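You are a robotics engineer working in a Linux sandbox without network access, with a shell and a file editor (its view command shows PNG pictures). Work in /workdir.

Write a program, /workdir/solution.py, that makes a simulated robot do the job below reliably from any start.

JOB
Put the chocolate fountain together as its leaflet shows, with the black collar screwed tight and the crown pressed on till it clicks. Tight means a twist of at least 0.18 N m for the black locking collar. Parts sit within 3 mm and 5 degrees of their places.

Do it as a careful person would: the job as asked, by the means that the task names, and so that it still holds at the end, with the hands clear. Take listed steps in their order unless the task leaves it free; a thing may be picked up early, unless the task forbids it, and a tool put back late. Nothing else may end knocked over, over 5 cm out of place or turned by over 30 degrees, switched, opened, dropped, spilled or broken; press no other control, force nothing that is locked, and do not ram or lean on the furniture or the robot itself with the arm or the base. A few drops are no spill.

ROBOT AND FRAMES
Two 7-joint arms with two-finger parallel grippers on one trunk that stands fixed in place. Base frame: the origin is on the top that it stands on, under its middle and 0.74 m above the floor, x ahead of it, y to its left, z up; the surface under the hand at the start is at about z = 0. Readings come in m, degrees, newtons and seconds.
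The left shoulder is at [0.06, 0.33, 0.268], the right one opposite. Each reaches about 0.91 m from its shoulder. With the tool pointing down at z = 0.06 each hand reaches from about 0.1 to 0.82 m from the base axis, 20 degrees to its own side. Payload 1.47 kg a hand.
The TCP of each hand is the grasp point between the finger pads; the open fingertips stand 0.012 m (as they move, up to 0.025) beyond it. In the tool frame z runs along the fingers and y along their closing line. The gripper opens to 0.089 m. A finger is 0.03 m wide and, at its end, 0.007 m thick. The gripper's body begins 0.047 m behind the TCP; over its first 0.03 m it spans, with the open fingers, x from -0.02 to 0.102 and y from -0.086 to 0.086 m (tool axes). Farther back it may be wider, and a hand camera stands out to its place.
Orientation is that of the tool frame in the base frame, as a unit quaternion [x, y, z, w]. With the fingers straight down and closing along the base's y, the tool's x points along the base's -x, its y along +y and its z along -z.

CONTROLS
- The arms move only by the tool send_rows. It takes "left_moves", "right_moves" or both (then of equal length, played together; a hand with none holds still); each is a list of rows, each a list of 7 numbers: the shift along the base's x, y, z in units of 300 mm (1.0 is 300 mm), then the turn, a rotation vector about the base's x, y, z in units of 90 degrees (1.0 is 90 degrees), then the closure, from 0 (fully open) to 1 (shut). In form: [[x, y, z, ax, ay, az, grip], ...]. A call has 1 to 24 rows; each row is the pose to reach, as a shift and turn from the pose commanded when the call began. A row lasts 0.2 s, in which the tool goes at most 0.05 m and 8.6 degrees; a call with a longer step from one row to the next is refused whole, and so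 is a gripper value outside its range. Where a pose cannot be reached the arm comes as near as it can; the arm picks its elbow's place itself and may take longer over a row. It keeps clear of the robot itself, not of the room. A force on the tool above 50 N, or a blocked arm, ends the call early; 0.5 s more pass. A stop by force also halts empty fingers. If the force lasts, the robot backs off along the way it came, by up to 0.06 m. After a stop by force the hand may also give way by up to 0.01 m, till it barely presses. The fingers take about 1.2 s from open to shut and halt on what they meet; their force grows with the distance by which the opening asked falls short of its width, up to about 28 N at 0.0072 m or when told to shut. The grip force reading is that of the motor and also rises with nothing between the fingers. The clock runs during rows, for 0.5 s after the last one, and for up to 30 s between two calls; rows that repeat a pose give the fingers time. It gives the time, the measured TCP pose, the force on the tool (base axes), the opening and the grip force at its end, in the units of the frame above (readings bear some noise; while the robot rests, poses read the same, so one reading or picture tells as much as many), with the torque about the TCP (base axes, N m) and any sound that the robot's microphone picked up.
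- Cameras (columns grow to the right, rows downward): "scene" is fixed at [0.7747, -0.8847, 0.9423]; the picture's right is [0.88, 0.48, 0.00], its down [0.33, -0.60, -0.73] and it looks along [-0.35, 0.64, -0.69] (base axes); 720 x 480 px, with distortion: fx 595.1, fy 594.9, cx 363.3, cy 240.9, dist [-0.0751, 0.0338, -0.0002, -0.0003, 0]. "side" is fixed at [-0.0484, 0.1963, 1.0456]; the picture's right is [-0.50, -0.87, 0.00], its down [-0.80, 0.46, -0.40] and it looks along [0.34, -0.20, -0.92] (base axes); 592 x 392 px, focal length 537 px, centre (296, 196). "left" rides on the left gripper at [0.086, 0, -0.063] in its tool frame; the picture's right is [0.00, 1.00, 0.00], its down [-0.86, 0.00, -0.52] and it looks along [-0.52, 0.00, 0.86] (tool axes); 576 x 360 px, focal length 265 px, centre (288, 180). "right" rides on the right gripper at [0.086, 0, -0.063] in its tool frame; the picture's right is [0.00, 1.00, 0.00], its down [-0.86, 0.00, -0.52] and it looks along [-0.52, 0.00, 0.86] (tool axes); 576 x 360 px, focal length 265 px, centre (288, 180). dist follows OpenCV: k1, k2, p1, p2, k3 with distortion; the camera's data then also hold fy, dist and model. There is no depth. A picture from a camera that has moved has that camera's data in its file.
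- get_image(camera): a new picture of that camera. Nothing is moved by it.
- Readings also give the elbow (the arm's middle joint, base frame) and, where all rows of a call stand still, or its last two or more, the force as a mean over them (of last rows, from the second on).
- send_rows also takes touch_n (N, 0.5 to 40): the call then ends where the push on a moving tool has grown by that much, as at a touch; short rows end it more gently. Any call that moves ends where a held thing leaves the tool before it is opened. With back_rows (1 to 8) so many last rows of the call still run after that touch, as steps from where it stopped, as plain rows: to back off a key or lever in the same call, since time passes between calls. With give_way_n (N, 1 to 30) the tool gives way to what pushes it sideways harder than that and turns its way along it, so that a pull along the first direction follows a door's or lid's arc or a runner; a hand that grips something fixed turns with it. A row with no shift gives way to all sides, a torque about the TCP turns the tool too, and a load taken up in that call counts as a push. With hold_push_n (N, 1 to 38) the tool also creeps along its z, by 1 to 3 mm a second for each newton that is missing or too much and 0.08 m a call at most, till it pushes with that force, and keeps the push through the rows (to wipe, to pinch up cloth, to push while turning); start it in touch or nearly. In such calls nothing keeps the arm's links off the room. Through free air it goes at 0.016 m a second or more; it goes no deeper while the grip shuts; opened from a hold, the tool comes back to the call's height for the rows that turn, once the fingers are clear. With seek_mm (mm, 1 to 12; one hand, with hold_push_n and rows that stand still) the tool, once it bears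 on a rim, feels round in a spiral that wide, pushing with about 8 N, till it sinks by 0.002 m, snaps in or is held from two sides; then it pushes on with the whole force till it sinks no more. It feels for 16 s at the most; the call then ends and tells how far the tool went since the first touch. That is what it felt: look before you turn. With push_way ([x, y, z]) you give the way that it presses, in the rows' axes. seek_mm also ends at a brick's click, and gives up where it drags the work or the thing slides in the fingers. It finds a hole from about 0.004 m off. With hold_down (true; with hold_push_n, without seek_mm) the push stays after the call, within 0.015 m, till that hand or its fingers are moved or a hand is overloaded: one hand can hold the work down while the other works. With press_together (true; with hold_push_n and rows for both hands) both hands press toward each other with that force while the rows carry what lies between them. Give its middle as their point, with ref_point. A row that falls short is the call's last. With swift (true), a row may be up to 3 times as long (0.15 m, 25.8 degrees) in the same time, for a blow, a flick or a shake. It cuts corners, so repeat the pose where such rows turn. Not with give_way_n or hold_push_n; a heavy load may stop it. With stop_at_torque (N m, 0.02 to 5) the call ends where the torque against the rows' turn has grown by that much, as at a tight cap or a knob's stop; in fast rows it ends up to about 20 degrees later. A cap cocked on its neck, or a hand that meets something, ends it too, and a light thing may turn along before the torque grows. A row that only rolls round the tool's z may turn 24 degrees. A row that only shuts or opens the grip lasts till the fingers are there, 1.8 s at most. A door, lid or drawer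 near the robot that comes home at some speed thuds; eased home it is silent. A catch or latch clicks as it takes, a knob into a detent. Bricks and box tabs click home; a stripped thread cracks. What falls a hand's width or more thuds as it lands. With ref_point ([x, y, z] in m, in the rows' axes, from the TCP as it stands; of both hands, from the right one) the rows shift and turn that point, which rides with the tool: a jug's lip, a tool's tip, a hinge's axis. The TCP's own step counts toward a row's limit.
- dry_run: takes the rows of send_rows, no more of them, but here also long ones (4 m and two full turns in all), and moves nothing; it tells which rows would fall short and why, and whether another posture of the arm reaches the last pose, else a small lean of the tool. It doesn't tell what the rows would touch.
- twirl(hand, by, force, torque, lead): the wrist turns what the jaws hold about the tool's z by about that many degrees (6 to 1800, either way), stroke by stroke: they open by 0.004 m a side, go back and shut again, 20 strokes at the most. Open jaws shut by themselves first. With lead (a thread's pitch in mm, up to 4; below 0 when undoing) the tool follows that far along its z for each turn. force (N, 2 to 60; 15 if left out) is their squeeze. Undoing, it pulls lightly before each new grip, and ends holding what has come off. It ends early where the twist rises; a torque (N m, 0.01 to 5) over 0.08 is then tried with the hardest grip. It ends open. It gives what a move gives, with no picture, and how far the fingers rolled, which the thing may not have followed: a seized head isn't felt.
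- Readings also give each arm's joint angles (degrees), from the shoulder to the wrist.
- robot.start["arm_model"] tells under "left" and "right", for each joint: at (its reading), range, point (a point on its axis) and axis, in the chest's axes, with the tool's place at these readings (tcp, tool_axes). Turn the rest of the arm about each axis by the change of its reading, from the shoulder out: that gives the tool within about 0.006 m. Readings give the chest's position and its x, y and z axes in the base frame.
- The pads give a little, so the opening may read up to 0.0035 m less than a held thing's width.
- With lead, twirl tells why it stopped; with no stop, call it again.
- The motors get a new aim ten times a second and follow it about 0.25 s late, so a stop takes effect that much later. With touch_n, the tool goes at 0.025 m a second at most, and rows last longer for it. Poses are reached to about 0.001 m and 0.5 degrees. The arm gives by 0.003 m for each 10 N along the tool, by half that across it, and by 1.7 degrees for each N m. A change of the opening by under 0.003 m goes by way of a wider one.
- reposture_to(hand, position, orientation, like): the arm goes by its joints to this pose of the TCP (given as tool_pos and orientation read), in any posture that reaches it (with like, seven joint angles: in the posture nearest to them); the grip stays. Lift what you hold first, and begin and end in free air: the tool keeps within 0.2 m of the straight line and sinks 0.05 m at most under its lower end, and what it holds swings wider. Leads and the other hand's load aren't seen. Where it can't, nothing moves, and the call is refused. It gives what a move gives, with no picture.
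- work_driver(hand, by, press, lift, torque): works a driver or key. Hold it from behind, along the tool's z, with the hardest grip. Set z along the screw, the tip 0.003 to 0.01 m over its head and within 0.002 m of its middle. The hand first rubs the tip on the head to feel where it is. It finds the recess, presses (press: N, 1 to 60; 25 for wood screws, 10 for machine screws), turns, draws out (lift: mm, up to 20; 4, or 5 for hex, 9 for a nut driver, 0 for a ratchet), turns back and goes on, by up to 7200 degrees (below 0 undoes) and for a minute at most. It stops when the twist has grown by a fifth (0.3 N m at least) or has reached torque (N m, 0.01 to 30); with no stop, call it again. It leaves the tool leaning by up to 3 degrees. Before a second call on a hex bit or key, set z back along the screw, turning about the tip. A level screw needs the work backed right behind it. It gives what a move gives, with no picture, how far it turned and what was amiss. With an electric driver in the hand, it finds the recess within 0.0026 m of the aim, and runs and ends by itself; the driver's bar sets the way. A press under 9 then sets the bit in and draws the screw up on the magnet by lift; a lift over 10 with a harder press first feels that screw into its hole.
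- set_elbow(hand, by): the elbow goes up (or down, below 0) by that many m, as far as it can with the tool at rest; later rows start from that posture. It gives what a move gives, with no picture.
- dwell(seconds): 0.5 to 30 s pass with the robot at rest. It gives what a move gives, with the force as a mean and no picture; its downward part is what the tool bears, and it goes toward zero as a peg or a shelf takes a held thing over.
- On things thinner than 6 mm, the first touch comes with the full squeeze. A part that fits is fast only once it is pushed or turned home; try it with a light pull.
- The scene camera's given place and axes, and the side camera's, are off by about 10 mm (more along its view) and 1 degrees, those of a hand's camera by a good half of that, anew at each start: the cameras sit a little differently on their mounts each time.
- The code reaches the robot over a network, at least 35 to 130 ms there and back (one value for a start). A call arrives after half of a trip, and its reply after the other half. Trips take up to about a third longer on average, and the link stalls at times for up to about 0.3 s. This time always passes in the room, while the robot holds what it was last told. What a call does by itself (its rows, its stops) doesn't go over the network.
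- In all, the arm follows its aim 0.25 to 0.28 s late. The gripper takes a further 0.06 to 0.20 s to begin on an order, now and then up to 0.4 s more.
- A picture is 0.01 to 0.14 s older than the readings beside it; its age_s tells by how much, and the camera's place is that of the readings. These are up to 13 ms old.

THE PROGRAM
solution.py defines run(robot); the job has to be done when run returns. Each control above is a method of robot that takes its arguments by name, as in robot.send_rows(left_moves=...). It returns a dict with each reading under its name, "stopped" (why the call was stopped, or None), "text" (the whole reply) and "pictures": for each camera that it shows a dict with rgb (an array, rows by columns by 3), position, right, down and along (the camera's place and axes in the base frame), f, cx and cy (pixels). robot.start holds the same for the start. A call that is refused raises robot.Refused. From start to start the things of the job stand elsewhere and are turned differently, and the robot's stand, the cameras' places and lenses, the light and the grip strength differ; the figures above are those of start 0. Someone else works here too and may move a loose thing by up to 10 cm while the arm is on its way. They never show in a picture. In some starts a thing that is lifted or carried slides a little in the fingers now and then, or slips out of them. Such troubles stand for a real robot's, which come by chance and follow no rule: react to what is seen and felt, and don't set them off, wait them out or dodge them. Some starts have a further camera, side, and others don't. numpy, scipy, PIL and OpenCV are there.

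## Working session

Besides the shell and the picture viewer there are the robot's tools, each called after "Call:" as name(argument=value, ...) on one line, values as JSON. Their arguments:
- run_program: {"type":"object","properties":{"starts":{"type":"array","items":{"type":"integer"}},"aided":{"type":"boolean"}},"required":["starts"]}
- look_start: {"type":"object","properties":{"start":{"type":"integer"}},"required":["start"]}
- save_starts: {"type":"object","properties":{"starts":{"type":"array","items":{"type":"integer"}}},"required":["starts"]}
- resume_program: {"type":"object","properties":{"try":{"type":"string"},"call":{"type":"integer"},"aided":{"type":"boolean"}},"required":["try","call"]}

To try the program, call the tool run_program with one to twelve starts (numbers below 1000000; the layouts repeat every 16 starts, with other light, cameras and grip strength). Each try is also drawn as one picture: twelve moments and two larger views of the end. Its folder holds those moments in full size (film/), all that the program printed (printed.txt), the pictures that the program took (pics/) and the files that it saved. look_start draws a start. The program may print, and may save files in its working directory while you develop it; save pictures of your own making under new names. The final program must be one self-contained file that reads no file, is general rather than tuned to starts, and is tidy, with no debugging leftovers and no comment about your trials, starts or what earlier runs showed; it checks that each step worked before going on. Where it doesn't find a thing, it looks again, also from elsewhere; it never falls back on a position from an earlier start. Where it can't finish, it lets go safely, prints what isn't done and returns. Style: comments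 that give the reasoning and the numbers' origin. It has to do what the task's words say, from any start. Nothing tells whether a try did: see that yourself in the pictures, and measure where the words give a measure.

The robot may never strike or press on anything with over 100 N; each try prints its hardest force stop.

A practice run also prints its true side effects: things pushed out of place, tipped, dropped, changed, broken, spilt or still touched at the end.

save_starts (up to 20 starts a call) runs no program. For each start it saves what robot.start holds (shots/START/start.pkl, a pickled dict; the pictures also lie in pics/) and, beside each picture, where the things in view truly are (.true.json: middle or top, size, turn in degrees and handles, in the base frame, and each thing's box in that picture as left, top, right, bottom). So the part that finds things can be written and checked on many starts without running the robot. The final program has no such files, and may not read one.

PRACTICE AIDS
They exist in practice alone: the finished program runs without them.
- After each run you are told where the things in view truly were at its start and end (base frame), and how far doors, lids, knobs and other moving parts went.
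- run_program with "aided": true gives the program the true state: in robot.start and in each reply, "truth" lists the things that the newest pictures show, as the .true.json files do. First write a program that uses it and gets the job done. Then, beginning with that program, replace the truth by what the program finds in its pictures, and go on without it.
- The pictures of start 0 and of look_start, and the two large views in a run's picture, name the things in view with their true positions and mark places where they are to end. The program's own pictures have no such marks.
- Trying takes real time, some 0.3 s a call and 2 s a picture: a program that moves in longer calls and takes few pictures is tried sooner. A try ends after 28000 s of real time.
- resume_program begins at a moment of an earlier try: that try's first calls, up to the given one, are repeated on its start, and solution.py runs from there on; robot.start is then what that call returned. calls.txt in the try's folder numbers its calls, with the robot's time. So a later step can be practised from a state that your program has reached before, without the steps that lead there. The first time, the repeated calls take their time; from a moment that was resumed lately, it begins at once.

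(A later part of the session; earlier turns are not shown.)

Call:
run_program(starts=[0,1,2,3,4,5,6,7,8,9,10,11], aided=true)

```text
start 0: the program ran to its end; ended at 58 s after 39 calls; force stops 0; side effects: none; picture: runs/015_start0/film.png
truly, at the start (base frame, m): red sealing ring middle [0.27, 0.127, 0.019], turned -90.0 degrees; steel chocolate basin middle [0.43, 0.202, 0.026], turned -90.0 degrees; cream auger middle [0.275, -0.108, 0.073], turned -90.0 degrees; stepped steel tower middle [0.075, -0.118, 0.021], turned 91.0 degrees; large steel tier middle [0.45, -0.173, 0.025], turned -90.0 degrees; medium steel tier middle [0.445, -0.326, 0.024], turned -90.0 degrees; small steel tier middle [0.3, -0.313, 0.023], turned -90.0 degrees; black locking collar middle [0.195, 0.092, 0.012], turned 161.0 degrees; brown crown cup middle [0.231, 0.368, 0.021], turned -109.0 degrees; chocolate fountain base middle [0.38, 0.002, 0.069], turned -90.0 degrees; chocolate fountain leaflet middle [0.644, 0.002, 0.133], turned -90.0 degrees; teal fountain board middle [0.375, 0.002, 0.011], turned -90.0 degrees
truly, at the end (base frame, m): red sealing ring middle [0.27, 0.127, 0.019], turned -90.0 degrees; steel chocolate basin middle [0.43, 0.202, 0.026], turned -90.0 degrees; cream auger middle [0.275, -0.108, 0.073], turned -90.0 degrees; stepped steel tower middle [0.075, -0.118, 0.021], turned 91.0 degrees; large steel tier middle [0.45, -0.173, 0.025], turned -90.0 degrees; medium steel tier middle [0.445, -0.326, 0.024], turned -90.0 degrees; small steel tier middle [0.3, -0.313, 0.023], turned -90.0 degrees; black locking collar middle [0.195, 0.092, 0.012], turned 161.0 degrees; brown crown cup middle [0.231, 0.368, 0.021],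 turned -109.0 degrees; chocolate fountain base middle [0.38, 0.002, 0.069], turned -90.0 degrees; teal fountain board middle [0.375, 0.002, 0.011], turned -90.0 degrees; chocolate fountain leaflet middle [0.644, 0.002, 0.133], turned -90.0 degrees
survey left t 6 [0.46 0.22 0.42] [ 0.01  0.12 -0.99] [  28.   16.  -29.   83.   15.  110. -152.]
survey left t 14 [0.19 0.16 0.42] [-0.06  0.05 -1.  ] [ -10.  -40.   17.  136.   28.  111. -140.]
survey left t 16 [0.29 0.03 0.42] [ 0.29 -0.15 -0.95] [  -5.  -18.   31.  118.   34.   81. -139.]
base left t 18 [ 0.22 -0.04  0.3 ] [ 0.62  0.14 -0.77] [   8.  -14.   46.  126.    3.   60. -116.]
base left t 23 [ 0.56 -0.01  0.29] [-0.68  0.14 -0.72] [ 1. 17. 34. 96.  7. 78.  4.]
base left t 27 [0.37 0.18 0.29] [-0.12 -0.64 -0.76] [ -1. -32.  34. 143.  30.  57.  84.]
survey right t 34 [ 0.38 -0.21  0.41] [ 0.01 -0.23 -0.97] [  -9.  -12.    8.  113.   15.   96. -124.]
survey right t 38 [ 0.17 -0.15  0.41] [-0.17 -0.17 -0.97] [  30.  -17.    4.  123.   13.  114. -152.]
  REP right dt 1.7 [  30.  -17.    4.  123.   13.  114. -152.] -> [  40.   -3.    2.  103.   13.   89. -136.] got [  32.   -2.   10.  102.   14.   89. -136.] None
survey right t 40 [ 0.27 -0.    0.41] [ 0.27  0.03 -0.96] [  32.   -2.   10.  102.   14.   89. -136.]
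  REP right dt 2.1 [  32.   -2.   10.  102.   14.   89. -136.] -> [ 32.   4.  19. 103.  -1.  82. -96.] got [ 36.   4.  15. 102.  -0.  82. -96.] None
base right t 44 [0.3  0.16 0.28] [ 0.34 -0.58 -0.74] [ 33.  10.  28. 103. -15.  74. -56.]
  REP right dt 5.3 [ 33.  10.  28. 103. -15.  74. -56.] -> [ 23.  12.  24. 101.  -3.  74. -28.] got [ 26.  12.  20. 101.  -2.  74. -29.] None
base right t 50 [0.56 0.02 0.28] [-0.62 -0.15 -0.77] [15. 14. 19. 99.  9. 74. -0.]
  REP right dt 1.7 [ 17.  11.  14. 102.  11.  75.  47.] -> [ 24.   9.   4. 105.  14.  76.  93.] got [ 19.   9.  10. 106.  13.  76.  94.] None
base right t 58 [ 0.41 -0.17  0.28] [ 0.01  0.57 -0.82] [ 26.   7.   0. 108.  15.  77. 141.]

start 1: the program ran to its end; ended at 62 s after 40 calls; force stops 0; side effects: none; picture: runs/015_start1/film.png
truly, at the start (base frame, m): red sealing ring middle [0.22, 0.177, 0.019], turned -90.0 degrees; steel chocolate basin middle [0.38, 0.252, 0.026], turned -90.0 degrees; cream auger middle [0.225, -0.058, 0.073], turned -90.0 degrees; stepped steel tower middle [0.026, -0.071, 0.021], turned -94.0 degrees; large steel tier middle [0.4, -0.123, 0.025], turned -90.0 degrees; medium steel tier middle [0.395, -0.276, 0.024], turned -90.0 degrees; small steel tier middle [0.15, -0.178, 0.021], turned 94.0 degrees; black locking collar middle [0.041, 0.209, 0.008], turned 65.0 degrees; brown crown cup middle [0.187, 0.067, 0.021], turned 78.0 degrees; chocolate fountain base middle [0.33, 0.052, 0.069], turned -90.0 degrees; chocolate fountain leaflet middle [0.594, 0.052, 0.133], turned -90.0 degrees; teal fountain board middle [0.325, 0.052, 0.011], turned -90.0 degrees
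truly, at the end (base frame, m): red sealing ring middle [0.22, 0.177, 0.019], turned -90.0 degrees; steel chocolate basin middle [0.38, 0.252, 0.026], turned -90.0 degrees; cream auger middle [0.225, -0.058, 0.073], turned -90.0 degrees; stepped steel tower middle [0.026, -0.071, 0.021], turned -94.0 degrees; large steel tier middle [0.4, -0.123, 0.025], turned -90.0 degrees; medium steel tier middle [0.395, -0.276, 0.024], turned -90.0 degrees; small steel tier middle [0.15, -0.178, 0.021], turned 94.0 degrees; black locking collar middle [0.041, 0.209, 0.008], turned 65.0 degrees; brown crown cup middle [0.187, 0.067, 0.021], turned 78.0 degrees; chocolate fountain base middle [0.33, 0.052, 0.069], turned -90.0 degrees; teal fountain board middle [0.325, 0.052, 0.011], turned -90.0 degrees; chocolate fountain leaflet middle [0.594, 0.052, 0.133], turned -90.0 degrees
survey left t 8 [0.46 0.22 0.42] [ 0.01  0.12 -0.99] [  28.   16.  -29.   82.   15.  110. -152.]
survey left t 20 [0.19 0.16 0.42] [-0.06  0.05 -1.  ] [ -10.  -40.   17.  136.   28.  111. -139.]
survey left t 22 [0.29 0.03 0.42] [ 0.29 -0.14 -0.95] [  -4.  -18.   31.  118.   34.   81. -139.]
base left t 24 [0.17 0.01 0.3 ] [ 0.62  0.13 -0.77] [  10.  -33.   44.  138.   16.   64. -126.]
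base left t 30 [0.51 0.04 0.29] [-0.67  0.14 -0.73] [-17.   2.  46. 113.  14.  76.  -4.]
base left t 34 [0.31 0.2  0.31] [-0.06 -0.78 -0.63] [ -6. -41.  29. 143.  40.  74.  92.]
survey right t 41 [ 0.38 -0.21  0.41] [ 0.01 -0.23 -0.97] [ -10.  -12.    9.  113.   15.   96. -124.]
survey right t 44 [ 0.17 -0.15  0.41] [-0.16 -0.17 -0.97] [  30.  -17.    4.  123.   13.  114. -152.]
  REP right dt 2.4 [  30.  -17.    4.  123.   13.  114. -152.] -> [  40.   -3.    2.  103.   13.   89. -136.] got [  32.   -2.   10.  102.   14.   90. -136.] None
survey right t 46 [ 0.27 -0.    0.41] [ 0.26  0.02 -0.96] [  32.   -2.   10.  102.   14.   90. -136.]
base right t 50 [0.25 0.21 0.27] [ 0.34 -0.58 -0.74] [ 44.  14.  25.  98. -15.  77. -49.]
base right t 55 [0.51 0.07 0.28] [-0.62 -0.15 -0.77] [ 34.  10.   6. 103.  13.  72.   4.]
  REP right dt 1.7 [ 28.   8.  10. 106.  14.  73.  52.] -> [ 21.   6.  15. 110.  15.  73. 100.] got [ 29.   5.   7. 110.  16.  73. 100.] None
  REP right dt 1.7 [ 29.   5.   7. 110.  16.  73. 100.] -> [ 15.   3.  19. 113.  16.  74. 148.] got [ 29.   3.   5. 113.  18.  74. 147.] None
base right t 62 [ 0.36 -0.12  0.28] [ 0.01  0.58 -0.82] [ 29.   3.   5. 113.  18.  74. 147.]

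start 2: the program ran to its end; ended at 58 s after 39 calls; force stops 0; side effects: none; picture: runs/015_start2/film.png
truly, at the start (base frame, m): red sealing ring middle [0.22, 0.127, 0.019], turned -90.0 degrees; steel chocolate basin middle [0.38, 0.202, 0.026], turned -90.0 degrees; cream auger middle [0.225, -0.108, 0.073], turned -90.0 degrees; stepped steel tower middle [0.123, 0.012, 0.075], turned 82.0 degrees; large steel tier middle [0.4, -0.173, 0.025], turned -90.0 degrees; medium steel tier middle [0.154, -0.197, 0.023], turned 173.0 degrees; small steel tier middle [0.182, -0.356, 0.023], turned 70.0 degrees; black locking collar middle [0.163, 0.369, 0.017], turned -173.0 degrees; brown crown cup middle [0.045, 0.174, 0.012], turned 41.0 degrees; chocolate fountain base middle [0.33, 0.002, 0.069], turned -90.0 degrees; chocolate fountain leaflet middle [0.594, 0.002, 0.133], turned -90.0 degrees; teal fountain board middle [0.325, 0.002, 0.011], turned -90.0 degrees
truly, at the end (base frame, m): red sealing ring middle [0.22, 0.127, 0.019], turned -90.0 degrees; steel chocolate basin middle [0.38, 0.202, 0.026], turned -90.0 degrees; cream auger middle [0.225, -0.108, 0.073], turned -90.0 degrees; stepped steel tower middle [0.123, 0.012, 0.075], turned 82.0 degrees; large steel tier middle [0.4, -0.173, 0.025], turned -90.0 degrees; medium steel tier middle [0.154, -0.197, 0.023], turned 173.0 degrees; small steel tier middle [0.182, -0.356, 0.023], turned 70.0 degrees; black locking collar middle [0.163, 0.369, 0.017], turned -173.0 degrees; brown crown cup middle [0.045, 0.174, 0.012], turned 41.0 degrees; chocolate fountain base middle [0.33, 0.002, 0.069], turned -90.0 degrees; teal fountain board middle [0.325, 0.002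, 0.011], turned -90.0 degrees; chocolate fountain leaflet middle [0.594, 0.002, 0.133], turned -90.0 degrees
survey left t 6 [0.46 0.22 0.42] [ 0.01  0.12 -0.99] [  27.   16.  -28.   83.   15.  110. -152.]
survey left t 15 [0.19 0.15 0.42] [-0.06  0.05 -1.  ] [ -10.  -40.   17.  136.   28.  111. -139.]
survey left t 18 [0.29 0.03 0.42] [ 0.29 -0.15 -0.95] [  -4.  -18.   31.  119.   34.   81. -139.]
base left t 19 [ 0.17 -0.04  0.3 ] [ 0.62  0.13 -0.77] [   6.  -25.   51.  131.   13.   62. -118.]
base left t 25 [ 0.51 -0.01  0.29] [-0.67  0.14 -0.73] [ -8.   8.  45. 108.  11.  75.   4.]
base left t 30 [0.3  0.18 0.28] [ 0.09 -0.69 -0.72] [ -6. -43.  40. 146.  39.  64. 104.]
survey right t 38 [ 0.38 -0.21  0.41] [ 0.01 -0.22 -0.97] [  -9.  -12.    8.  113.   15.   96. -124.]
survey right t 41 [ 0.17 -0.15  0.41] [-0.17 -0.17 -0.97] [  30.  -17.    4.  123.   13.  114. -152.]
  REP right dt 2.6 [  30.  -17.    4.  123.   13.  114. -152.] -> [  40.   -3.    2.  103.   13.   89. -136.] got [  32.   -2.    9.  102.   14.   89. -136.] None
survey right t 44 [ 0.27 -0.    0.41] [ 0.27  0.02 -0.96] [  32.   -2.    9.  102.   14.   89. -136.]
base right t 47 [0.22 0.14 0.28] [ 0.4  -0.47 -0.78] [ 50.  16.  14.  96.  -8.  85. -88.]
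base right t 54 [0.49 0.08 0.28] [-0.55 -0.27 -0.79] [47. 16.  5. 93. -7. 83. 44.]
base right t 58 [ 0.39 -0.16  0.28] [-0.41  0.51 -0.76] [ 44. -12.  -6. 126.  10.  74.  96.]

start 3: the program ran to its end; ended at 62 s after 39 calls; force stops 0; side effects: none; picture: runs/015_start3/film.png
truly, at the start (base frame, m): red sealing ring middle [0.27, 0.127, 0.019], turned -90.0 degrees; steel chocolate basin middle [0.43, 0.202, 0.026], turned -90.0 degrees; cream auger middle [0.275, -0.108, 0.073], turned -90.0 degrees; stepped steel tower middle [0.212, -0.014, 0.084], turned 3.0 degrees; large steel tier middle [0.45, -0.173, 0.025], turned -90.0 degrees; medium steel tier middle [0.445, -0.326, 0.024], turned -90.0 degrees; small steel tier middle [0.195, -0.189, 0.021], turned -90.0 degrees; black locking collar middle [0.125, 0.075, 0.008], turned -129.0 degrees; brown crown cup middle [0.203, 0.355, 0.019], turned 119.0 degrees; chocolate fountain base middle [0.38, 0.002, 0.069], turned -90.0 degrees; teal fountain board middle [0.375, 0.002, 0.011], turned -90.0 degrees; chocolate fountain leaflet middle [0.644, 0.002, 0.133], turned -90.0 degrees
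truly, at the end (base frame, m): red sealing ring middle [0.27, 0.127, 0.019], turned -90.0 degrees; steel chocolate basin middle [0.43, 0.202, 0.026], turned -90.0 degrees; cream auger middle [0.275, -0.108, 0.073], turned -90.0 degrees; stepped steel tower middle [0.212, -0.014, 0.084], turned 3.0 degrees; large steel tier middle [0.45, -0.173, 0.025], turned -90.0 degrees; medium steel tier middle [0.445, -0.326, 0.024], turned -90.0 degrees; small steel tier middle [0.195, -0.189, 0.021], turned -90.0 degrees; black locking collar middle [0.125, 0.075, 0.008], turned -129.0 degrees; brown crown cup middle [0.203, 0.355, 0.019], turned 119.0 degrees; chocolate fountain base middle [0.38, 0.002, 0.069], turned -90.0 degrees; teal fountain board middle [0.375, 0.002, 0.011], turned -90.0 degrees; chocolate fountain leaflet middle [0.644, 0.002, 0.133], turned -90.0 degrees
survey left t 8 [0.46 0.22 0.42] [ 0.02  0.12 -0.99] [  27.   16.  -28.   83.   15.  110. -152.]
survey left t 21 [0.19 0.16 0.42] [-0.06  0.05 -1.  ] [ -10.  -40.   17.  136.   28.  111. -140.]
survey left t 23 [0.29 0.03 0.42] [ 0.29 -0.14 -0.95] [  -4.  -18.   31.  118.   34.   81. -139.]
base left t 25 [ 0.22 -0.04  0.3 ] [ 0.63  0.13 -0.77] [  10.  -14.   45.  126.    2.   60. -115.]
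base left t 30 [ 0.56 -0.01  0.29] [-0.67  0.14 -0.73] [ 2. 17. 33. 97.  7. 78.  4.]
base left t 34 [0.37 0.18 0.29] [-0.12 -0.64 -0.76] [ -1. -33.  35. 143.  30.  57.  84.]
survey right t 41 [ 0.38 -0.21  0.41] [ 0.01 -0.22 -0.97] [  -9.  -12.    8.  112.   15.   96. -124.]
survey right t 44 [ 0.17 -0.15  0.41] [-0.17 -0.16 -0.97] [  30.  -17.    5.  123.   13.  115. -152.]
  REP right dt 2.6 [  30.  -17.    5.  123.   13.  115. -152.] -> [  40.   -3.    2.  103.   13.   89. -136.] got [  31.   -3.   10.  102.   14.   89. -137.] None
survey right t 46 [ 0.27 -0.    0.41] [ 0.27  0.03 -0.96] [  31.   -3.   10.  102.   14.   89. -137.]
  REP right dt 2.8 [  31.   -3.   10.  102.   14.   89. -137.] -> [ 32.   4.  19. 103.  -1.  82. -96.] got [ 36.   4.  15. 103.  -0.  82. -97.] None
base right t 51 [0.3  0.16 0.27] [ 0.34 -0.58 -0.74] [ 35.  10.  26. 104. -15.  74. -56.]
base right t 55 [0.56 0.02 0.28] [-0.62 -0.15 -0.77] [ 14.  13.  20. 100.   9.  74.  -0.]
  REP right dt 1.7 [ 23.   9.   6. 106.  13.  76.  94.] -> [ 29.   7.  -3. 108.  16.  77. 140.] got [ 24.   7.   2. 108.  16.  77. 140.] None
base right t 62 [ 0.41 -0.17  0.28] [ 0.01  0.57 -0.82] [ 24.   7.   2. 108.  16.  77. 140.]

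start 4: the program ran to its end; ended at 59 s after 40 calls; force stops 0; side effects: none; picture: runs/015_start4/film.png
truly, at the start (base frame, m): red sealing ring middle [0.27, 0.127, 0.019], turned -90.0 degrees; steel chocolate basin middle [0.43, 0.202, 0.026], turned -90.0 degrees; cream auger middle [0.275, -0.108, 0.073], turned -90.0 degrees; stepped steel tower middle [0.074, -0.204, 0.021], turned 97.0 degrees; large steel tier middle [0.45, -0.173, 0.025], turned -90.0 degrees; medium steel tier middle [0.445, -0.326, 0.024], turned -90.0 degrees; small steel tier middle [0.227, -0.359, 0.023], turned -12.0 degrees; black locking collar middle [0.168, -0.025, 0.008], turned 27.0 degrees; brown crown cup middle [0.126, 0.157, 0.012], turned 73.0 degrees; chocolate fountain base middle [0.38, 0.002, 0.069], turned -90.0 degrees; teal fountain board middle [0.375, 0.002, 0.011], turned -90.0 degrees; chocolate fountain leaflet middle [0.644, 0.002, 0.133], turned -90.0 degrees
truly, at the end (base frame, m): red sealing ring middle [0.27, 0.127, 0.019], turned -90.0 degrees; steel chocolate basin middle [0.43, 0.202, 0.026], turned -90.0 degrees; cream auger middle [0.275, -0.108, 0.073], turned -90.0 degrees; stepped steel tower middle [0.074, -0.204, 0.021], turned 97.0 degrees; large steel tier middle [0.45, -0.173, 0.025], turned -90.0 degrees; medium steel tier middle [0.445, -0.326, 0.024], turned -90.0 degrees; small steel tier middle [0.227, -0.359, 0.023], turned -12.0 degrees; black locking collar middle [0.168, -0.025, 0.008], turned 27.0 degrees; brown crown cup middle [0.126, 0.157, 0.012], turned 73.0 degrees; chocolate fountain base middle [0.38, 0.002, 0.069], turned -90.0 degrees; teal fountain board middle [0.375, 0.002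, 0.011], turned -90.0 degrees; chocolate fountain leaflet middle [0.644, 0.002, 0.133], turned -90.0 degrees
  REP left dt 1.6 [  47.  -13.   -8.  110.   -2.   83. -140.] -> [  29.   16.  -30.   82.   15.  111. -152.] got [  25.   16.  -26.   83.   15.  110. -151.] None
survey left t 6 [0.46 0.22 0.42] [ 0.01  0.12 -0.99] [  25.   16.  -26.   83.   15.  110. -151.]
survey left t 16 [0.19 0.16 0.42] [-0.06  0.05 -1.  ] [ -10.  -40.   17.  136.   28.  111. -139.]
survey left t 17 [0.29 0.03 0.42] [ 0.28 -0.14 -0.95] [  -4.  -18.   31.  118.   34.   81. -139.]
base left t 20 [ 0.22 -0.04  0.3 ] [ 0.62  0.13 -0.77] [   9.  -14.   45.  127.    3.   60. -116.]
base left t 25 [ 0.56 -0.01  0.29] [-0.67  0.14 -0.73] [ 1. 17. 34. 97.  7. 78.  4.]
base left t 29 [0.37 0.18 0.29] [-0.12 -0.64 -0.76] [ -1. -32.  34. 143.  30.  57.  84.]
  REP left dt 1.8 [ 10. -19.  20.  96.  15.  66.  84.] -> [22. -5.  5. 50.  0. 75. 84.] got [18. -5.  8. 50.  1. 75. 84.] None
survey right t 36 [ 0.38 -0.21  0.41] [ 0.01 -0.23 -0.97] [  -9.  -12.    8.  113.   14.   95. -124.]
survey right t 39 [ 0.17 -0.15  0.41] [-0.17 -0.17 -0.97] [  31.  -17.    4.  123.   13.  114. -152.]
  REP right dt 1.9 [  31.  -17.    4.  123.   13.  114. -152.] -> [  40.   -3.    2.  103.   13.   89. -136.] got [  32.   -3.    9.  102.   14.   89. -136.] None
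survey right t 41 [ 0.27 -0.    0.41] [ 0.27  0.03 -0.96] [  32.   -3.    9.  102.   14.   89. -136.]
  REP right dt 2.5 [  32.   -3.    9.  102.   14.   89. -136.] -> [ 32.   4.  19. 103.  -1.  81. -96.] got [ 37.   4.  14. 103.  -1.  81. -96.] None
base right t 45 [0.3  0.16 0.28] [ 0.34 -0.58 -0.74] [ 32.  11.  29. 103. -15.  75. -56.]
base right t 51 [0.56 0.02 0.28] [-0.63 -0.15 -0.77] [15. 13. 18. 99.  9. 74. -0.]
  REP right dt 1.7 [ 18.  11.  14. 102.  11.  76.  47.] -> [ 24.   9.   4. 105.  14.  76.  93.] got [ 19.   9.  10. 106.  13.  76.  94.] None
base right t 59 [ 0.41 -0.17  0.28] [ 0.    0.58 -0.82] [ 26.   7.  -0. 108.  16.  77. 140.]

start 5: the program ran to its end; ended at 59 s after 39 calls; force stops 0; side effects: none; picture: runs/015_start5/film.png
truly, at the start (base frame, m): red sealing ring middle [0.27, 0.127, 0.019], turned -90.0 degrees; steel chocolate basin middle [0.43, 0.202, 0.026], turned -90.0 degrees; cream auger middle [0.275, -0.108, 0.073], turned -90.0 degrees; stepped steel tower middle [0.09, -0.206, 0.022], turned -90.0 degrees; large steel tier middle [0.45, -0.173, 0.025], turned -90.0 degrees; medium steel tier middle [0.445, -0.326, 0.024], turned -90.0 degrees; small steel tier middle [0.217, -0.331, 0.023], turned -30.0 degrees; black locking collar middle [0.156, 0.125, 0.008], turned -138.0 degrees; brown crown cup middle [0.217, 0.326, 0.021], turned 29.0 degrees; chocolate fountain base middle [0.38, 0.002, 0.069], turned -90.0 degrees; teal fountain board middle [0.375, 0.002, 0.011], turned -90.0 degrees; chocolate fountain leaflet middle [0.644, 0.002, 0.133], turned -90.0 degrees
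truly, at the end (base frame, m): red sealing ring middle [0.27, 0.127, 0.019], turned -90.0 degrees; steel chocolate basin middle [0.43, 0.202, 0.026], turned -90.0 degrees; cream auger middle [0.275, -0.108, 0.073], turned -90.0 degrees; stepped steel tower middle [0.09, -0.206, 0.022], turned -90.0 degrees; large steel tier middle [0.45, -0.173, 0.025], turned -90.0 degrees; medium steel tier middle [0.445, -0.326, 0.024], turned -90.0 degrees; small steel tier middle [0.217, -0.331, 0.023], turned -30.0 degrees; black locking collar middle [0.156, 0.125, 0.008], turned -138.0 degrees; brown crown cup middle [0.217, 0.326, 0.021], turned 29.0 degrees; chocolate fountain base middle [0.38, 0.002, 0.069], turned -90.0 degrees; teal fountain board middle [0.375, 0.002, 0.011], turned -90.0 degrees; chocolate fountain leaflet middle [0.644, 0.002, 0.133], turned -90.0 degrees
survey left t 5 [0.46 0.22 0.42] [ 0.01  0.12 -0.99] [  28.   16.  -30.   82.   15.  111. -152.]
survey left t 15 [0.19 0.16 0.42] [-0.06  0.05 -1.  ] [ -10.  -40.   17.  136.   28.  111. -139.]
survey left t 17 [0.29 0.03 0.42] [ 0.29 -0.14 -0.95] [  -4.  -18.   31.  118.   34.   81. -139.]
base left t 19 [ 0.22 -0.04  0.3 ] [ 0.62  0.13 -0.77] [   9.  -14.   46.  126.    3.   61. -116.]
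base left t 26 [ 0.56 -0.01  0.29] [-0.68  0.14 -0.72] [ 1. 17. 34. 97.  7. 78.  4.]
base left t 31 [0.37 0.18 0.29] [-0.12 -0.64 -0.76] [ -1. -32.  34. 143.  30.  57.  84.]
survey right t 38 [ 0.38 -0.21  0.41] [ 0.01 -0.23 -0.97] [ -12.  -12.   11.  113.   15.   96. -124.]
survey right t 43 [ 0.17 -0.15  0.41] [-0.16 -0.17 -0.97] [  30.  -17.    4.  123.   13.  114. -152.]
  REP right dt 2.4 [  30.  -17.    4.  123.   13.  114. -152.] -> [  40.   -3.    2.  103.   13.   89. -136.] got [  32.   -2.    9.  102.   14.   89. -136.] None
survey right t 45 [ 0.27 -0.    0.41] [ 0.27  0.03 -0.96] [  32.   -2.    9.  102.   14.   89. -136.]
  REP right dt 2.7 [  32.   -2.    9.  102.   14.   89. -136.] -> [ 32.   4.  19. 103.  -1.  82. -96.] got [ 37.   4.  14. 103.  -0.  82. -96.] None
base right t 49 [0.3  0.16 0.28] [ 0.34 -0.58 -0.74] [ 33.  10.  28. 103. -15.  74. -56.]
  REP right dt 2.9 [ 33.  10.  28. 103. -15.  74. -56.] -> [ 23.  12.  24. 101.  -3.  74. -28.] got [ 27.  12.  20. 101.  -2.  74. -29.] None
base right t 54 [0.56 0.02 0.28] [-0.62 -0.15 -0.77] [ 15.  13.  19. 100.   9.  74.  -0.]
  REP right dt 1.7 [ 17.  11.  14. 103.  11.  75.  47.] -> [ 24.   9.   4. 105.  14.  76.  93.] got [ 19.   9.  10. 106.  13.  76.  94.] None
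base right t 59 [ 0.41 -0.17  0.28] [ 0.    0.57 -0.82] [ 27.   7.  -1. 108.  16.  78. 140.]

start 6: the program ran to its end; ended at 57 s after 38 calls; force stops 0; side effects: none; picture: runs/015_start6/film.png
truly, at the start (base frame, m): red sealing ring middle [0.27, 0.177, 0.019], turned -90.0 degrees; steel chocolate basin middle [0.43, 0.252, 0.026], turned -90.0 degrees; cream auger middle [0.275, -0.058, 0.073], turned -90.0 degrees; stepped steel tower middle [0.106, -0.118, 0.022], turned -105.0 degrees; large steel tier middle [0.45, -0.123, 0.025], turned -90.0 degrees; medium steel tier middle [0.445, -0.276, 0.024], turned -90.0 degrees; small steel tier middle [0.197, -0.18, 0.021], turned -164.0 degrees; black locking collar middle [0.169, 0.104, 0.008], turned -47.0 degrees; brown crown cup middle [0.229, 0.401, 0.021], turned -145.0 degrees; chocolate fountain base middle [0.38, 0.052, 0.069], turned -90.0 degrees; teal fountain board middle [0.375, 0.052, 0.011], turned -90.0 degrees; chocolate fountain leaflet middle [0.644, 0.052, 0.133], turned -90.0 degrees
truly, at the end (base frame, m): red sealing ring middle [0.27, 0.177, 0.019], turned -90.0 degrees; steel chocolate basin middle [0.43, 0.252, 0.026], turned -90.0 degrees; cream auger middle [0.275, -0.058, 0.073], turned -90.0 degrees; stepped steel tower middle [0.106, -0.118, 0.022], turned -105.0 degrees; large steel tier middle [0.45, -0.123, 0.025], turned -90.0 degrees; medium steel tier middle [0.445, -0.276, 0.024], turned -90.0 degrees; small steel tier middle [0.197, -0.18, 0.021], turned -164.0 degrees; black locking collar middle [0.169, 0.104, 0.008], turned -47.0 degrees; brown crown cup middle [0.229, 0.401, 0.021], turned -145.0 degrees; chocolate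 fountain base middle [0.38, 0.052, 0.069], turned -90.0 degrees; teal fountain board middle [0.375, 0.052, 0.011], turned -90.0 degrees; chocolate fountain leaflet middle [0.644, 0.052, 0.133], turned -90.0 degrees
survey left t 6 [0.46 0.22 0.42] [ 0.01  0.12 -0.99] [  30.   17.  -32.   82.   16.  111. -153.]
survey left t 16 [0.19 0.16 0.42] [-0.06  0.05 -1.  ] [ -10.  -40.   18.  136.   28.  111. -140.]
survey left t 20 [0.29 0.03 0.42] [ 0.29 -0.15 -0.95] [  -5.  -18.   31.  119.   34.   81. -139.]
base left t 22 [0.22 0.   0.3 ] [ 0.62  0.13 -0.77] [   5.  -25.   43.  134.   11.   61. -127.]
  REP left dt 1.6 [  6. -13.  36. 124.  10.  67. -86.] -> [  5.  -1.  30. 113.  11.  73. -45.] got [  0.  -2.  34. 113.  11.  73. -45.] None
base left t 28 [0.56 0.04 0.29] [-0.67  0.14 -0.72] [  4.  11.  24. 102.  11.  79.  -4.]
base left t 33 [0.35 0.23 0.28] [ 0.09 -0.7  -0.71] [-19. -39.  40. 144.  40.  65.  93.]
survey right t 41 [ 0.38 -0.21  0.41] [ 0.01 -0.23 -0.97] [  -9.  -12.    8.  113.   15.   96. -123.]
survey right t 43 [ 0.17 -0.15  0.41] [-0.17 -0.17 -0.97] [  30.  -17.    4.  123.   13.  114. -152.]
  REP right dt 3.3 [  30.  -17.    4.  123.   13.  114. -152.] -> [  40.   -3.    2.  103.   13.   89. -136.] got [  32.   -2.   10.  102.   14.   90. -136.] None
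survey right t 46 [ 0.27 -0.    0.41] [ 0.27  0.02 -0.96] [  32.   -2.   10.  102.   14.   90. -136.]
base right t 49 [ 0.22 -0.    0.28] [ 0.63  0.36 -0.69] [  37.  -12.   24.  128.  -10.   52. -152.]
base right t 55 [0.55 0.06 0.29] [-0.57 -0.05 -0.82] [ 17.  13.  18. 103.  18.  65. -12.]
base right t 57 [0.31 0.21 0.28] [ 0.33 -0.55 -0.77] [ 34.  23.  31.  87. -18.  81. -60.]

start 7: the program ran to its end; ended at 58 s after 39 calls; force stops 0; side effects: none; picture: runs/015_start7/film.png
truly, at the start (base frame, m): red sealing ring middle [0.27, 0.127, 0.019], turned -90.0 degrees; steel chocolate basin middle [0.43, 0.202, 0.026], turned -90.0 degrees; cream auger middle [0.275, -0.108, 0.073], turned -90.0 degrees; stepped steel tower middle [0.064, -0.172, 0.021], turned 97.0 degrees; large steel tier middle [0.45, -0.173, 0.025], turned -90.0 degrees; medium steel tier middle [0.445, -0.326, 0.024], turned -90.0 degrees; small steel tier middle [0.2, -0.281, 0.021], turned -26.0 degrees; black locking collar middle [0.179, 0.179, 0.008], turned -8.0 degrees; brown crown cup middle [0.224, 0.333, 0.021], turned -114.0 degrees; chocolate fountain base middle [0.38, 0.002, 0.069], turned -90.0 degrees; teal fountain board middle [0.375, 0.002, 0.011], turned -90.0 degrees; chocolate fountain leaflet middle [0.645, 0.016, 0.133], turned -90.0 degrees
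truly, at the end (base frame, m): red sealing ring middle [0.27, 0.127, 0.019], turned -90.0 degrees; steel chocolate basin middle [0.43, 0.202, 0.026], turned -90.0 degrees; cream auger middle [0.275, -0.108, 0.073], turned -90.0 degrees; stepped steel tower middle [0.064, -0.172, 0.021], turned 97.0 degrees; large steel tier middle [0.45, -0.173, 0.025], turned -90.0 degrees; medium steel tier middle [0.445, -0.326, 0.024], turned -90.0 degrees; small steel tier middle [0.2, -0.281, 0.021], turned -26.0 degrees; black locking collar middle [0.179, 0.179, 0.008], turned -8.0 degrees; brown crown cup middle [0.224, 0.333, 0.021], turned -114.0 degrees; chocolate fountain base middle [0.38, 0.002, 0.069], turned -90.0 degrees; teal fountain board middle [0.375, 0.002, 0.011], turned -90.0 degrees; chocolate fountain leaflet middle [0.645, 0.016, 0.133], turned -90.0 degrees
survey left t 5 [0.46 0.22 0.42] [ 0.01  0.12 -0.99] [  27.   16.  -28.   82.   15.  110. -152.]
survey left t 14 [0.19 0.16 0.42] [-0.06  0.05 -1.  ] [ -10.  -40.   17.  136.   28.  111. -140.]
survey left t 16 [0.29 0.03 0.42] [ 0.29 -0.14 -0.95] [  -5.  -18.   31.  118.   34.   81. -139.]
base left t 18 [ 0.22 -0.05  0.3 ] [ 0.63  0.13 -0.77] [  10.  -14.   44.  126.    2.   60. -115.]
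base left t 26 [ 0.56 -0.01  0.29] [-0.67  0.14 -0.73] [ 2. 17. 33. 97.  7. 78.  4.]
base left t 30 [0.37 0.18 0.29] [-0.12 -0.64 -0.76] [ -2. -33.  35. 143.  30.  58.  84.]
  REP left dt 1.7 [  9. -19.  20.  96.  15.  66.  84.] -> [22. -5.  5. 50.  0. 75. 84.] got [17. -5.  9. 50.  1. 75. 83.] None
survey right t 37 [ 0.38 -0.21  0.41] [ 0.01 -0.22 -0.97] [ -13.  -12.   11.  113.   15.   96. -124.]
survey right t 41 [ 0.17 -0.15  0.41] [-0.16 -0.17 -0.97] [  30.  -17.    4.  123.   13.  114. -152.]
  REP right dt 2.8 [  30.  -17.    4.  123.   13.  114. -152.] -> [  40.   -3.    2.  103.   13.   89. -136.] got [  32.   -2.    9.  102.   14.   89. -136.] None
survey right t 44 [ 0.27 -0.    0.41] [ 0.26  0.03 -0.96] [  32.   -2.    9.  102.   14.   89. -136.]
  REP right dt 2.2 [  32.   -2.    9.  102.   14.   89. -136.] -> [ 32.   4.  19. 103.  -1.  82. -96.] got [ 36.   4.  14. 103.  -0.  82. -96.] None
base right t 48 [0.3  0.16 0.28] [ 0.34 -0.58 -0.74] [ 32.  10.  28. 104. -15.  74. -56.]
base right t 51 [0.56 0.02 0.28] [-0.62 -0.15 -0.77] [15. 13. 18. 99.  9. 74. -1.]
  REP right dt 2.4 [ 18.  11.  13. 102.  11.  76.  47.] -> [ 24.   9.   4. 105.  14.  76.  93.] got [ 20.   9.   9. 105.  13.  77.  94.] None
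base right t 57 [ 0.41 -0.17  0.28] [ 0.01  0.57 -0.82] [ 27.   6.  -1. 108.  16.  77. 140.]

start 8: the program ran to its end; ended at 52 s after 38 calls; force stops 0; side effects: none; picture: runs/015_start8/film.png
truly, at the start (base frame, m): red sealing ring middle [0.27, 0.177, 0.019], turned -90.0 degrees; steel chocolate basin middle [0.43, 0.252, 0.026], turned -90.0 degrees; cream auger middle [0.275, -0.058, 0.073], turned -90.0 degrees; stepped steel tower middle [0.071, -0.163, 0.022], turned -94.0 degrees; large steel tier middle [0.45, -0.123, 0.025], turned -90.0 degrees; medium steel tier middle [0.445, -0.276, 0.024], turned -90.0 degrees; small steel tier middle [0.218, -0.307, 0.023], turned 55.0 degrees; black locking collar middle [0.2, 0.393, 0.013], turned -168.0 degrees; brown crown cup middle [0.2, 0.293, 0.018], turned -90.0 degrees; chocolate fountain base middle [0.38, 0.052, 0.069], turned -90.0 degrees; teal fountain board middle [0.375, 0.052, 0.011], turned -90.0 degrees; chocolate fountain leaflet middle [0.644, 0.052, 0.133], turned -90.0 degrees
truly, at the end (base frame, m): red sealing ring middle [0.27, 0.177, 0.019], turned -90.0 degrees; steel chocolate basin middle [0.43, 0.252, 0.026], turned -90.0 degrees; cream auger middle [0.275, -0.058, 0.073], turned -90.0 degrees; stepped steel tower middle [0.071, -0.163, 0.022], turned -94.0 degrees; large steel tier middle [0.45, -0.123, 0.025], turned -90.0 degrees; medium steel tier middle [0.445, -0.276, 0.024], turned -90.0 degrees; small steel tier middle [0.218, -0.307, 0.023], turned 55.0 degrees; black locking collar middle [0.2, 0.393, 0.013], turned -168.0 degrees; brown crown cup middle [0.2, 0.293, 0.018], turned -90.0 degrees; chocolate fountain base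 middle [0.38, 0.052, 0.069], turned -90.0 degrees; teal fountain board middle [0.375, 0.052, 0.011], turned -90.0 degrees; chocolate fountain leaflet middle [0.644, 0.052, 0.133], turned -90.0 degrees
survey left t 6 [0.46 0.22 0.42] [ 0.01  0.12 -0.99] [  27.   16.  -28.   82.   15.  111. -152.]
survey left t 16 [0.19 0.15 0.42] [-0.06  0.05 -1.  ] [ -10.  -40.   17.  136.   28.  111. -139.]
survey left t 18 [0.29 0.03 0.42] [ 0.29 -0.14 -0.95] [  -4.  -18.   31.  118.   34.   81. -139.]
base left t 20 [0.22 0.   0.3 ] [ 0.62  0.13 -0.77] [   5.  -25.   43.  134.   11.   61. -127.]
  REP left dt 1.5 [  6. -13.  36. 123.  11.  67. -86.] -> [  4.  -1.  30. 113.  11.  73. -45.] got [  0.  -2.  35. 113.  11.  73. -45.] None
base left t 25 [0.56 0.04 0.29] [-0.68  0.14 -0.72] [  4.  11.  24. 102.  11.  79.  -4.]
base left t 29 [0.35 0.23 0.28] [ 0.09 -0.69 -0.71] [-19. -39.  40. 144.  39.  65.  93.]
survey right t 36 [ 0.38 -0.21  0.41] [ 0.01 -0.23 -0.97] [  -9.  -12.    8.  112.   15.   96. -124.]
survey right t 38 [ 0.17 -0.15  0.41] [-0.17 -0.17 -0.97] [  30.  -17.    4.  123.   13.  114. -152.]
  REP right dt 1.9 [  30.  -17.    4.  123.   13.  114. -152.] -> [  40.   -3.    2.  103.   13.   89. -136.] got [  32.   -3.    9.  102.   14.   89. -136.] None
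survey right t 40 [ 0.27 -0.    0.41] [ 0.27  0.03 -0.96] [  32.   -3.    9.  102.   14.   89. -136.]
base right t 42 [ 0.22 -0.    0.28] [ 0.62  0.35 -0.7 ] [  36.  -11.   24.  128.  -10.   53. -152.]
base right t 49 [0.55 0.06 0.29] [-0.56 -0.05 -0.82] [ 17.  12.  18. 104.  19.  64. -12.]
base right t 52 [0.31 0.21 0.28] [ 0.33 -0.55 -0.77] [ 34.  23.  31.  87. -18.  81. -60.]

start 9: the program ran to its end; ended at 62 s after 38 calls; force stops 0; side effects: none; picture: runs/015_start9/film.png
truly, at the start (base frame, m): red sealing ring middle [0.27, 0.127, 0.019], turned -90.0 degrees; steel chocolate basin middle [0.43, 0.202, 0.026], turned -90.0 degrees; cream auger middle [0.275, -0.108, 0.073], turned -90.0 degrees; stepped steel tower middle [0.109, -0.118, 0.022], turned -102.0 degrees; large steel tier middle [0.45, -0.173, 0.025], turned -90.0 degrees; medium steel tier middle [0.445, -0.326, 0.024], turned -90.0 degrees; small steel tier middle [0.189, -0.071, 0.02], turned -69.0 degrees; black locking collar middle [0.184, 0.144, 0.008], turned -130.0 degrees; brown crown cup middle [0.213, 0.299, 0.021], turned 124.0 degrees; chocolate fountain base middle [0.38, 0.002, 0.069], turned -90.0 degrees; teal fountain board middle [0.375, 0.002, 0.011], turned -90.0 degrees; chocolate fountain leaflet middle [0.644, 0.002, 0.133], turned -90.0 degrees
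truly, at the end (base frame, m): red sealing ring middle [0.27, 0.127, 0.019], turned -90.0 degrees; steel chocolate basin middle [0.43, 0.202, 0.026], turned -90.0 degrees; cream auger middle [0.275, -0.108, 0.073], turned -90.0 degrees; stepped steel tower middle [0.109, -0.118, 0.022], turned -102.0 degrees; large steel tier middle [0.45, -0.173, 0.025], turned -90.0 degrees; medium steel tier middle [0.445, -0.326, 0.024], turned -90.0 degrees; small steel tier middle [0.189, -0.071, 0.02], turned -69.0 degrees; black locking collar middle [0.184, 0.144, 0.008], turned -130.0 degrees; brown crown cup middle [0.213, 0.299, 0.021], turned 124.0 degrees; chocolate fountain base middle [0.38, 0.002, 0.069], turned -90.0 degrees; teal fountain board middle [0.375, 0.002, 0.011], turned -90.0 degrees; chocolate fountain leaflet middle [0.644, 0.002, 0.133], turned -90.0 degrees
survey left t 11 [0.47 0.22 0.42] [-0.17  0.17 -0.97] [-16. -38.  18. 137.  22.  65. -43.]
survey left t 17 [0.19 0.16 0.42] [-0.06  0.05 -1.  ] [ -10.  -40.   18.  136.   28.  111. -139.]
survey left t 22 [0.29 0.03 0.42] [ 0.29 -0.14 -0.95] [  -5.  -18.   31.  119.   34.   81. -139.]
base left t 24 [ 0.22 -0.04  0.29] [ 0.62  0.13 -0.77] [  10.  -14.   44.  127.    2.   60. -115.]
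base left t 29 [ 0.56 -0.01  0.29] [-0.67  0.14 -0.73] [ 2. 17. 33. 97.  7. 78.  4.]
base left t 33 [0.37 0.18 0.29] [-0.12 -0.64 -0.76] [ -2. -33.  35. 143.  30.  58.  84.]
survey right t 40 [ 0.38 -0.21  0.41] [ 0.01 -0.23 -0.97] [  -9.  -12.    8.  113.   15.   95. -124.]
survey right t 43 [ 0.17 -0.15  0.41] [-0.16 -0.17 -0.97] [  30.  -17.    4.  123.   13.  114. -152.]
  REP right dt 2.1 [  30.  -17.    4.  123.   13.  114. -152.] -> [  40.   -3.    2.  103.   13.   89. -136.] got [  32.   -2.    9.  102.   14.   89. -136.] None
survey right t 45 [ 0.27 -0.    0.41] [ 0.27  0.03 -0.96] [  32.   -2.    9.  102.   14.   89. -136.]
  REP right dt 3.5 [  32.   -2.    9.  102.   14.   89. -136.] -> [ 32.   4.  19. 103.  -1.  82. -96.] got [ 37.   4.  14. 103.  -0.  82. -96.] None
base right t 50 [0.3  0.16 0.28] [ 0.34 -0.58 -0.74] [ 34.  10.  26. 103. -15.  74. -56.]
base right t 54 [0.56 0.02 0.28] [-0.62 -0.15 -0.77] [14. 14. 20. 99.  8. 74. -0.]
  REP right dt 1.7 [ 23.   9.   5. 105.  14.  76.  93.] -> [ 29.   7.  -3. 108.  16.  77. 140.] got [ 24.   6.   2. 109.  16.  77. 140.] None
base right t 62 [ 0.41 -0.17  0.28] [ 0.01  0.57 -0.82] [ 24.   6.   2. 109.  16.  77. 140.]

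start 10: the program ran to its end; ended at 61 s after 40 calls; force stops 0; side effects: none; picture: runs/015_start10/film.png
truly, at the start (base frame, m): red sealing ring middle [0.27, 0.127, 0.019], turned -90.0 degrees; steel chocolate basin middle [0.43, 0.202, 0.026], turned -90.0 degrees; cream auger middle [0.275, -0.108, 0.073], turned -90.0 degrees; stepped steel tower middle [0.233, -0.217, 0.084], turned -115.0 degrees; large steel tier middle [0.45, -0.173, 0.025], turned -90.0 degrees; medium steel tier middle [0.445, -0.326, 0.024], turned -90.0 degrees; small steel tier middle [0.215, -0.36, 0.023], turned -134.0 degrees; black locking collar middle [0.143, 0.046, 0.008], turned 5.0 degrees; brown crown cup middle [0.234, 0.352, 0.021], turned -148.0 degrees; chocolate fountain base middle [0.38, 0.002, 0.069], turned -90.0 degrees; teal fountain board middle [0.375, 0.002, 0.011], turned -90.0 degrees; chocolate fountain leaflet middle [0.644, 0.002, 0.133], turned -90.0 degrees
truly, at the end (base frame, m): red sealing ring middle [0.27, 0.127, 0.019], turned -90.0 degrees; steel chocolate basin middle [0.43, 0.202, 0.026], turned -90.0 degrees; cream auger middle [0.275, -0.108, 0.073], turned -90.0 degrees; stepped steel tower middle [0.233, -0.217, 0.084], turned -115.0 degrees; large steel tier middle [0.45, -0.173, 0.025], turned -90.0 degrees; medium steel tier middle [0.445, -0.326, 0.024], turned -90.0 degrees; small steel tier middle [0.215, -0.36, 0.023], turned -134.0 degrees; black locking collar middle [0.143, 0.046, 0.008], turned 5.0 degrees; brown crown cup middle [0.234, 0.352, 0.021], turned -148.0 degrees; chocolate fountain base middle [0.38, 0.002, 0.069], turned -90.0 degrees; teal fountain board middle [0.375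, 0.002, 0.011], turned -90.0 degrees; chocolate fountain leaflet middle [0.644, 0.002, 0.133], turned -90.0 degrees
survey left t 7 [0.46 0.22 0.42] [ 0.01  0.12 -0.99] [  27.   16.  -28.   82.   15.  110. -151.]
survey left t 16 [0.19 0.16 0.42] [-0.06  0.05 -1.  ] [ -10.  -40.   17.  136.   28.  111. -139.]
survey left t 19 [0.29 0.03 0.42] [ 0.29 -0.14 -0.95] [  -4.  -18.   31.  119.   34.   81. -139.]
base left t 22 [ 0.22 -0.05  0.3 ] [ 0.62  0.13 -0.77] [  10.  -14.   45.  126.    2.   60. -115.]
base left t 29 [ 0.56 -0.01  0.29] [-0.67  0.14 -0.73] [ 2. 17. 33. 96.  7. 78.  4.]
base left t 34 [0.37 0.18 0.29] [-0.12 -0.64 -0.76] [ -1. -33.  34. 143.  30.  57.  85.]
survey right t 42 [ 0.38 -0.21  0.41] [ 0.01 -0.23 -0.97] [  -9.  -12.    8.  113.   14.   96. -124.]
survey right t 45 [ 0.17 -0.15  0.41] [-0.17 -0.17 -0.97] [  30.  -17.    4.  123.   13.  114. -152.]
  REP right dt 2.9 [  30.  -17.    4.  123.   13.  114. -152.] -> [  40.   -3.    2.  103.   13.   89. -136.] got [  32.   -2.   10.  102.   14.   89. -136.] None
survey right t 48 [ 0.27 -0.    0.41] [ 0.27  0.02 -0.96] [  32.   -2.   10.  102.   14.   89. -136.]
  REP right dt 2.1 [  32.   -2.   10.  102.   14.   89. -136.] -> [ 32.   4.  19. 103.  -1.  82. -96.] got [ 36.   4.  14. 102.  -0.  82. -96.] None
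base right t 51 [0.3  0.16 0.27] [ 0.34 -0.58 -0.74] [ 34.  10.  26. 103. -15.  74. -56.]
base right t 54 [0.56 0.02 0.28] [-0.62 -0.15 -0.77] [13. 14. 21. 99.  9. 74.  0.]
  REP right dt 1.7 [ 23.   9.   5. 105.  13.  76.  94.] -> [ 29.   7.  -3. 108.  16.  77. 140.] got [ 24.   6.   2. 109.  16.  77. 140.] None
base right t 61 [ 0.41 -0.17  0.28] [ 0.01  0.57 -0.82] [ 24.   6.   2. 109.  16.  77. 140.]

start 11: the program ran to its end; ended at 62 s after 38 calls; force stops 0; side effects: none; picture: runs/015_start11/film.png
truly, at the start (base frame, m): red sealing ring middle [0.27, 0.077, 0.019], turned -90.0 degrees; steel chocolate basin middle [0.43, 0.152, 0.026], turned -90.0 degrees; cream auger middle [0.275, -0.158, 0.073], turned -90.0 degrees; stepped steel tower middle [0.252, -0.38, 0.084], turned -126.0 degrees; large steel tier middle [0.45, -0.223, 0.025], turned -90.0 degrees; medium steel tier middle [0.445, -0.376, 0.024], turned -90.0 degrees; small steel tier middle [0.181, -0.057, 0.019], turned 171.0 degrees; black locking collar middle [0.123, 0.106, 0.008], turned -63.0 degrees; brown crown cup middle [0.196, 0.253, 0.017], turned 3.0 degrees; chocolate fountain base middle [0.38, -0.048, 0.069], turned -90.0 degrees; teal fountain board middle [0.375, -0.048, 0.011], turned -90.0 degrees; chocolate fountain leaflet middle [0.644, -0.048, 0.133], turned -90.0 degrees
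truly, at the end (base frame, m): red sealing ring middle [0.27, 0.077, 0.019], turned -90.0 degrees; steel chocolate basin middle [0.43, 0.152, 0.026], turned -90.0 degrees; cream auger middle [0.275, -0.158, 0.073], turned -90.0 degrees; stepped steel tower middle [0.252, -0.38, 0.084], turned -126.0 degrees; large steel tier middle [0.45, -0.223, 0.025], turned -90.0 degrees; medium steel tier middle [0.445, -0.376, 0.024], turned -90.0 degrees; small steel tier middle [0.181, -0.057, 0.019], turned 171.0 degrees; black locking collar middle [0.123, 0.106, 0.008], turned -63.0 degrees; brown crown cup middle [0.196, 0.253, 0.017], turned 3.0 degrees; chocolate fountain base middle [0.38, -0.048, 0.069], turned -90.0 degrees; teal fountain board middle [0.375, -0.048, 0.011], turned -90.0 degrees; chocolate fountain leaflet middle [0.644, -0.048, 0.133], turned -90.0 degrees
survey left t 8 [0.46 0.22 0.42] [ 0.01  0.12 -0.99] [  28.   16.  -29.   82.   15.  111. -152.]
survey left t 21 [0.19 0.16 0.42] [-0.06  0.05 -1.  ] [ -10.  -40.   17.  136.   28.  111. -139.]
survey left t 23 [0.29 0.03 0.42] [ 0.29 -0.14 -0.95] [  -4.  -18.   31.  118.   34.   81. -139.]
base left t 25 [ 0.22 -0.09  0.3 ] [ 0.63  0.13 -0.77] [  23.   -2.   38.  117.   -8.   62. -104.]
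base left t 31 [ 0.56 -0.06  0.29] [-0.67  0.14 -0.73] [15. 21. 24. 89.  8. 79.  8.]
  REP left dt 2.1 [15. 21. 24. 89.  8. 79.  8.] -> [  8.  -2.  32. 114.  18.  66.  50.] got [ 12.  -2.  28. 114.  18.  66.  50.] None
base left t 34 [0.37 0.13 0.29] [-0.12 -0.64 -0.76] [  1. -26.  39. 138.  27.  54.  92.]
survey right t 43 [ 0.38 -0.21  0.41] [ 0.01 -0.23 -0.97] [ -13.  -12.   12.  113.   15.   96. -124.]
survey right t 46 [ 0.17 -0.15  0.41] [-0.17 -0.16 -0.97] [  30.  -17.    4.  123.   13.  114. -152.]
  REP right dt 1.8 [  30.  -17.    4.  123.   13.  114. -152.] -> [  40.   -3.    2.  103.   13.   89. -136.] got [  32.   -2.   10.  102.   14.   89. -136.] None
survey right t 48 [ 0.27 -0.    0.41] [ 0.27  0.03 -0.96] [  32.   -2.   10.  102.   14.   89. -136.]
base right t 51 [0.27 0.09 0.28] [ 0.4  -0.47 -0.79] [ 48.  13.   7. 100.  -8.  84. -96.]
base right t 59 [0.54 0.03 0.28] [-0.55 -0.27 -0.79] [44. 16.  1. 94. -8. 82. 36.]
  REP right dt 1.8 [44. 16.  1. 94. -8. 82. 36.] -> [ 45.   3.  -9. 108.  -0.  78.  62.] got [ 40.   4.  -4. 108.  -1.  79.  62.] None
base right t 62 [ 0.45 -0.21  0.28] [-0.41  0.51 -0.75] [ 44.  -9. -16. 122.   7.  75.  88.]
```

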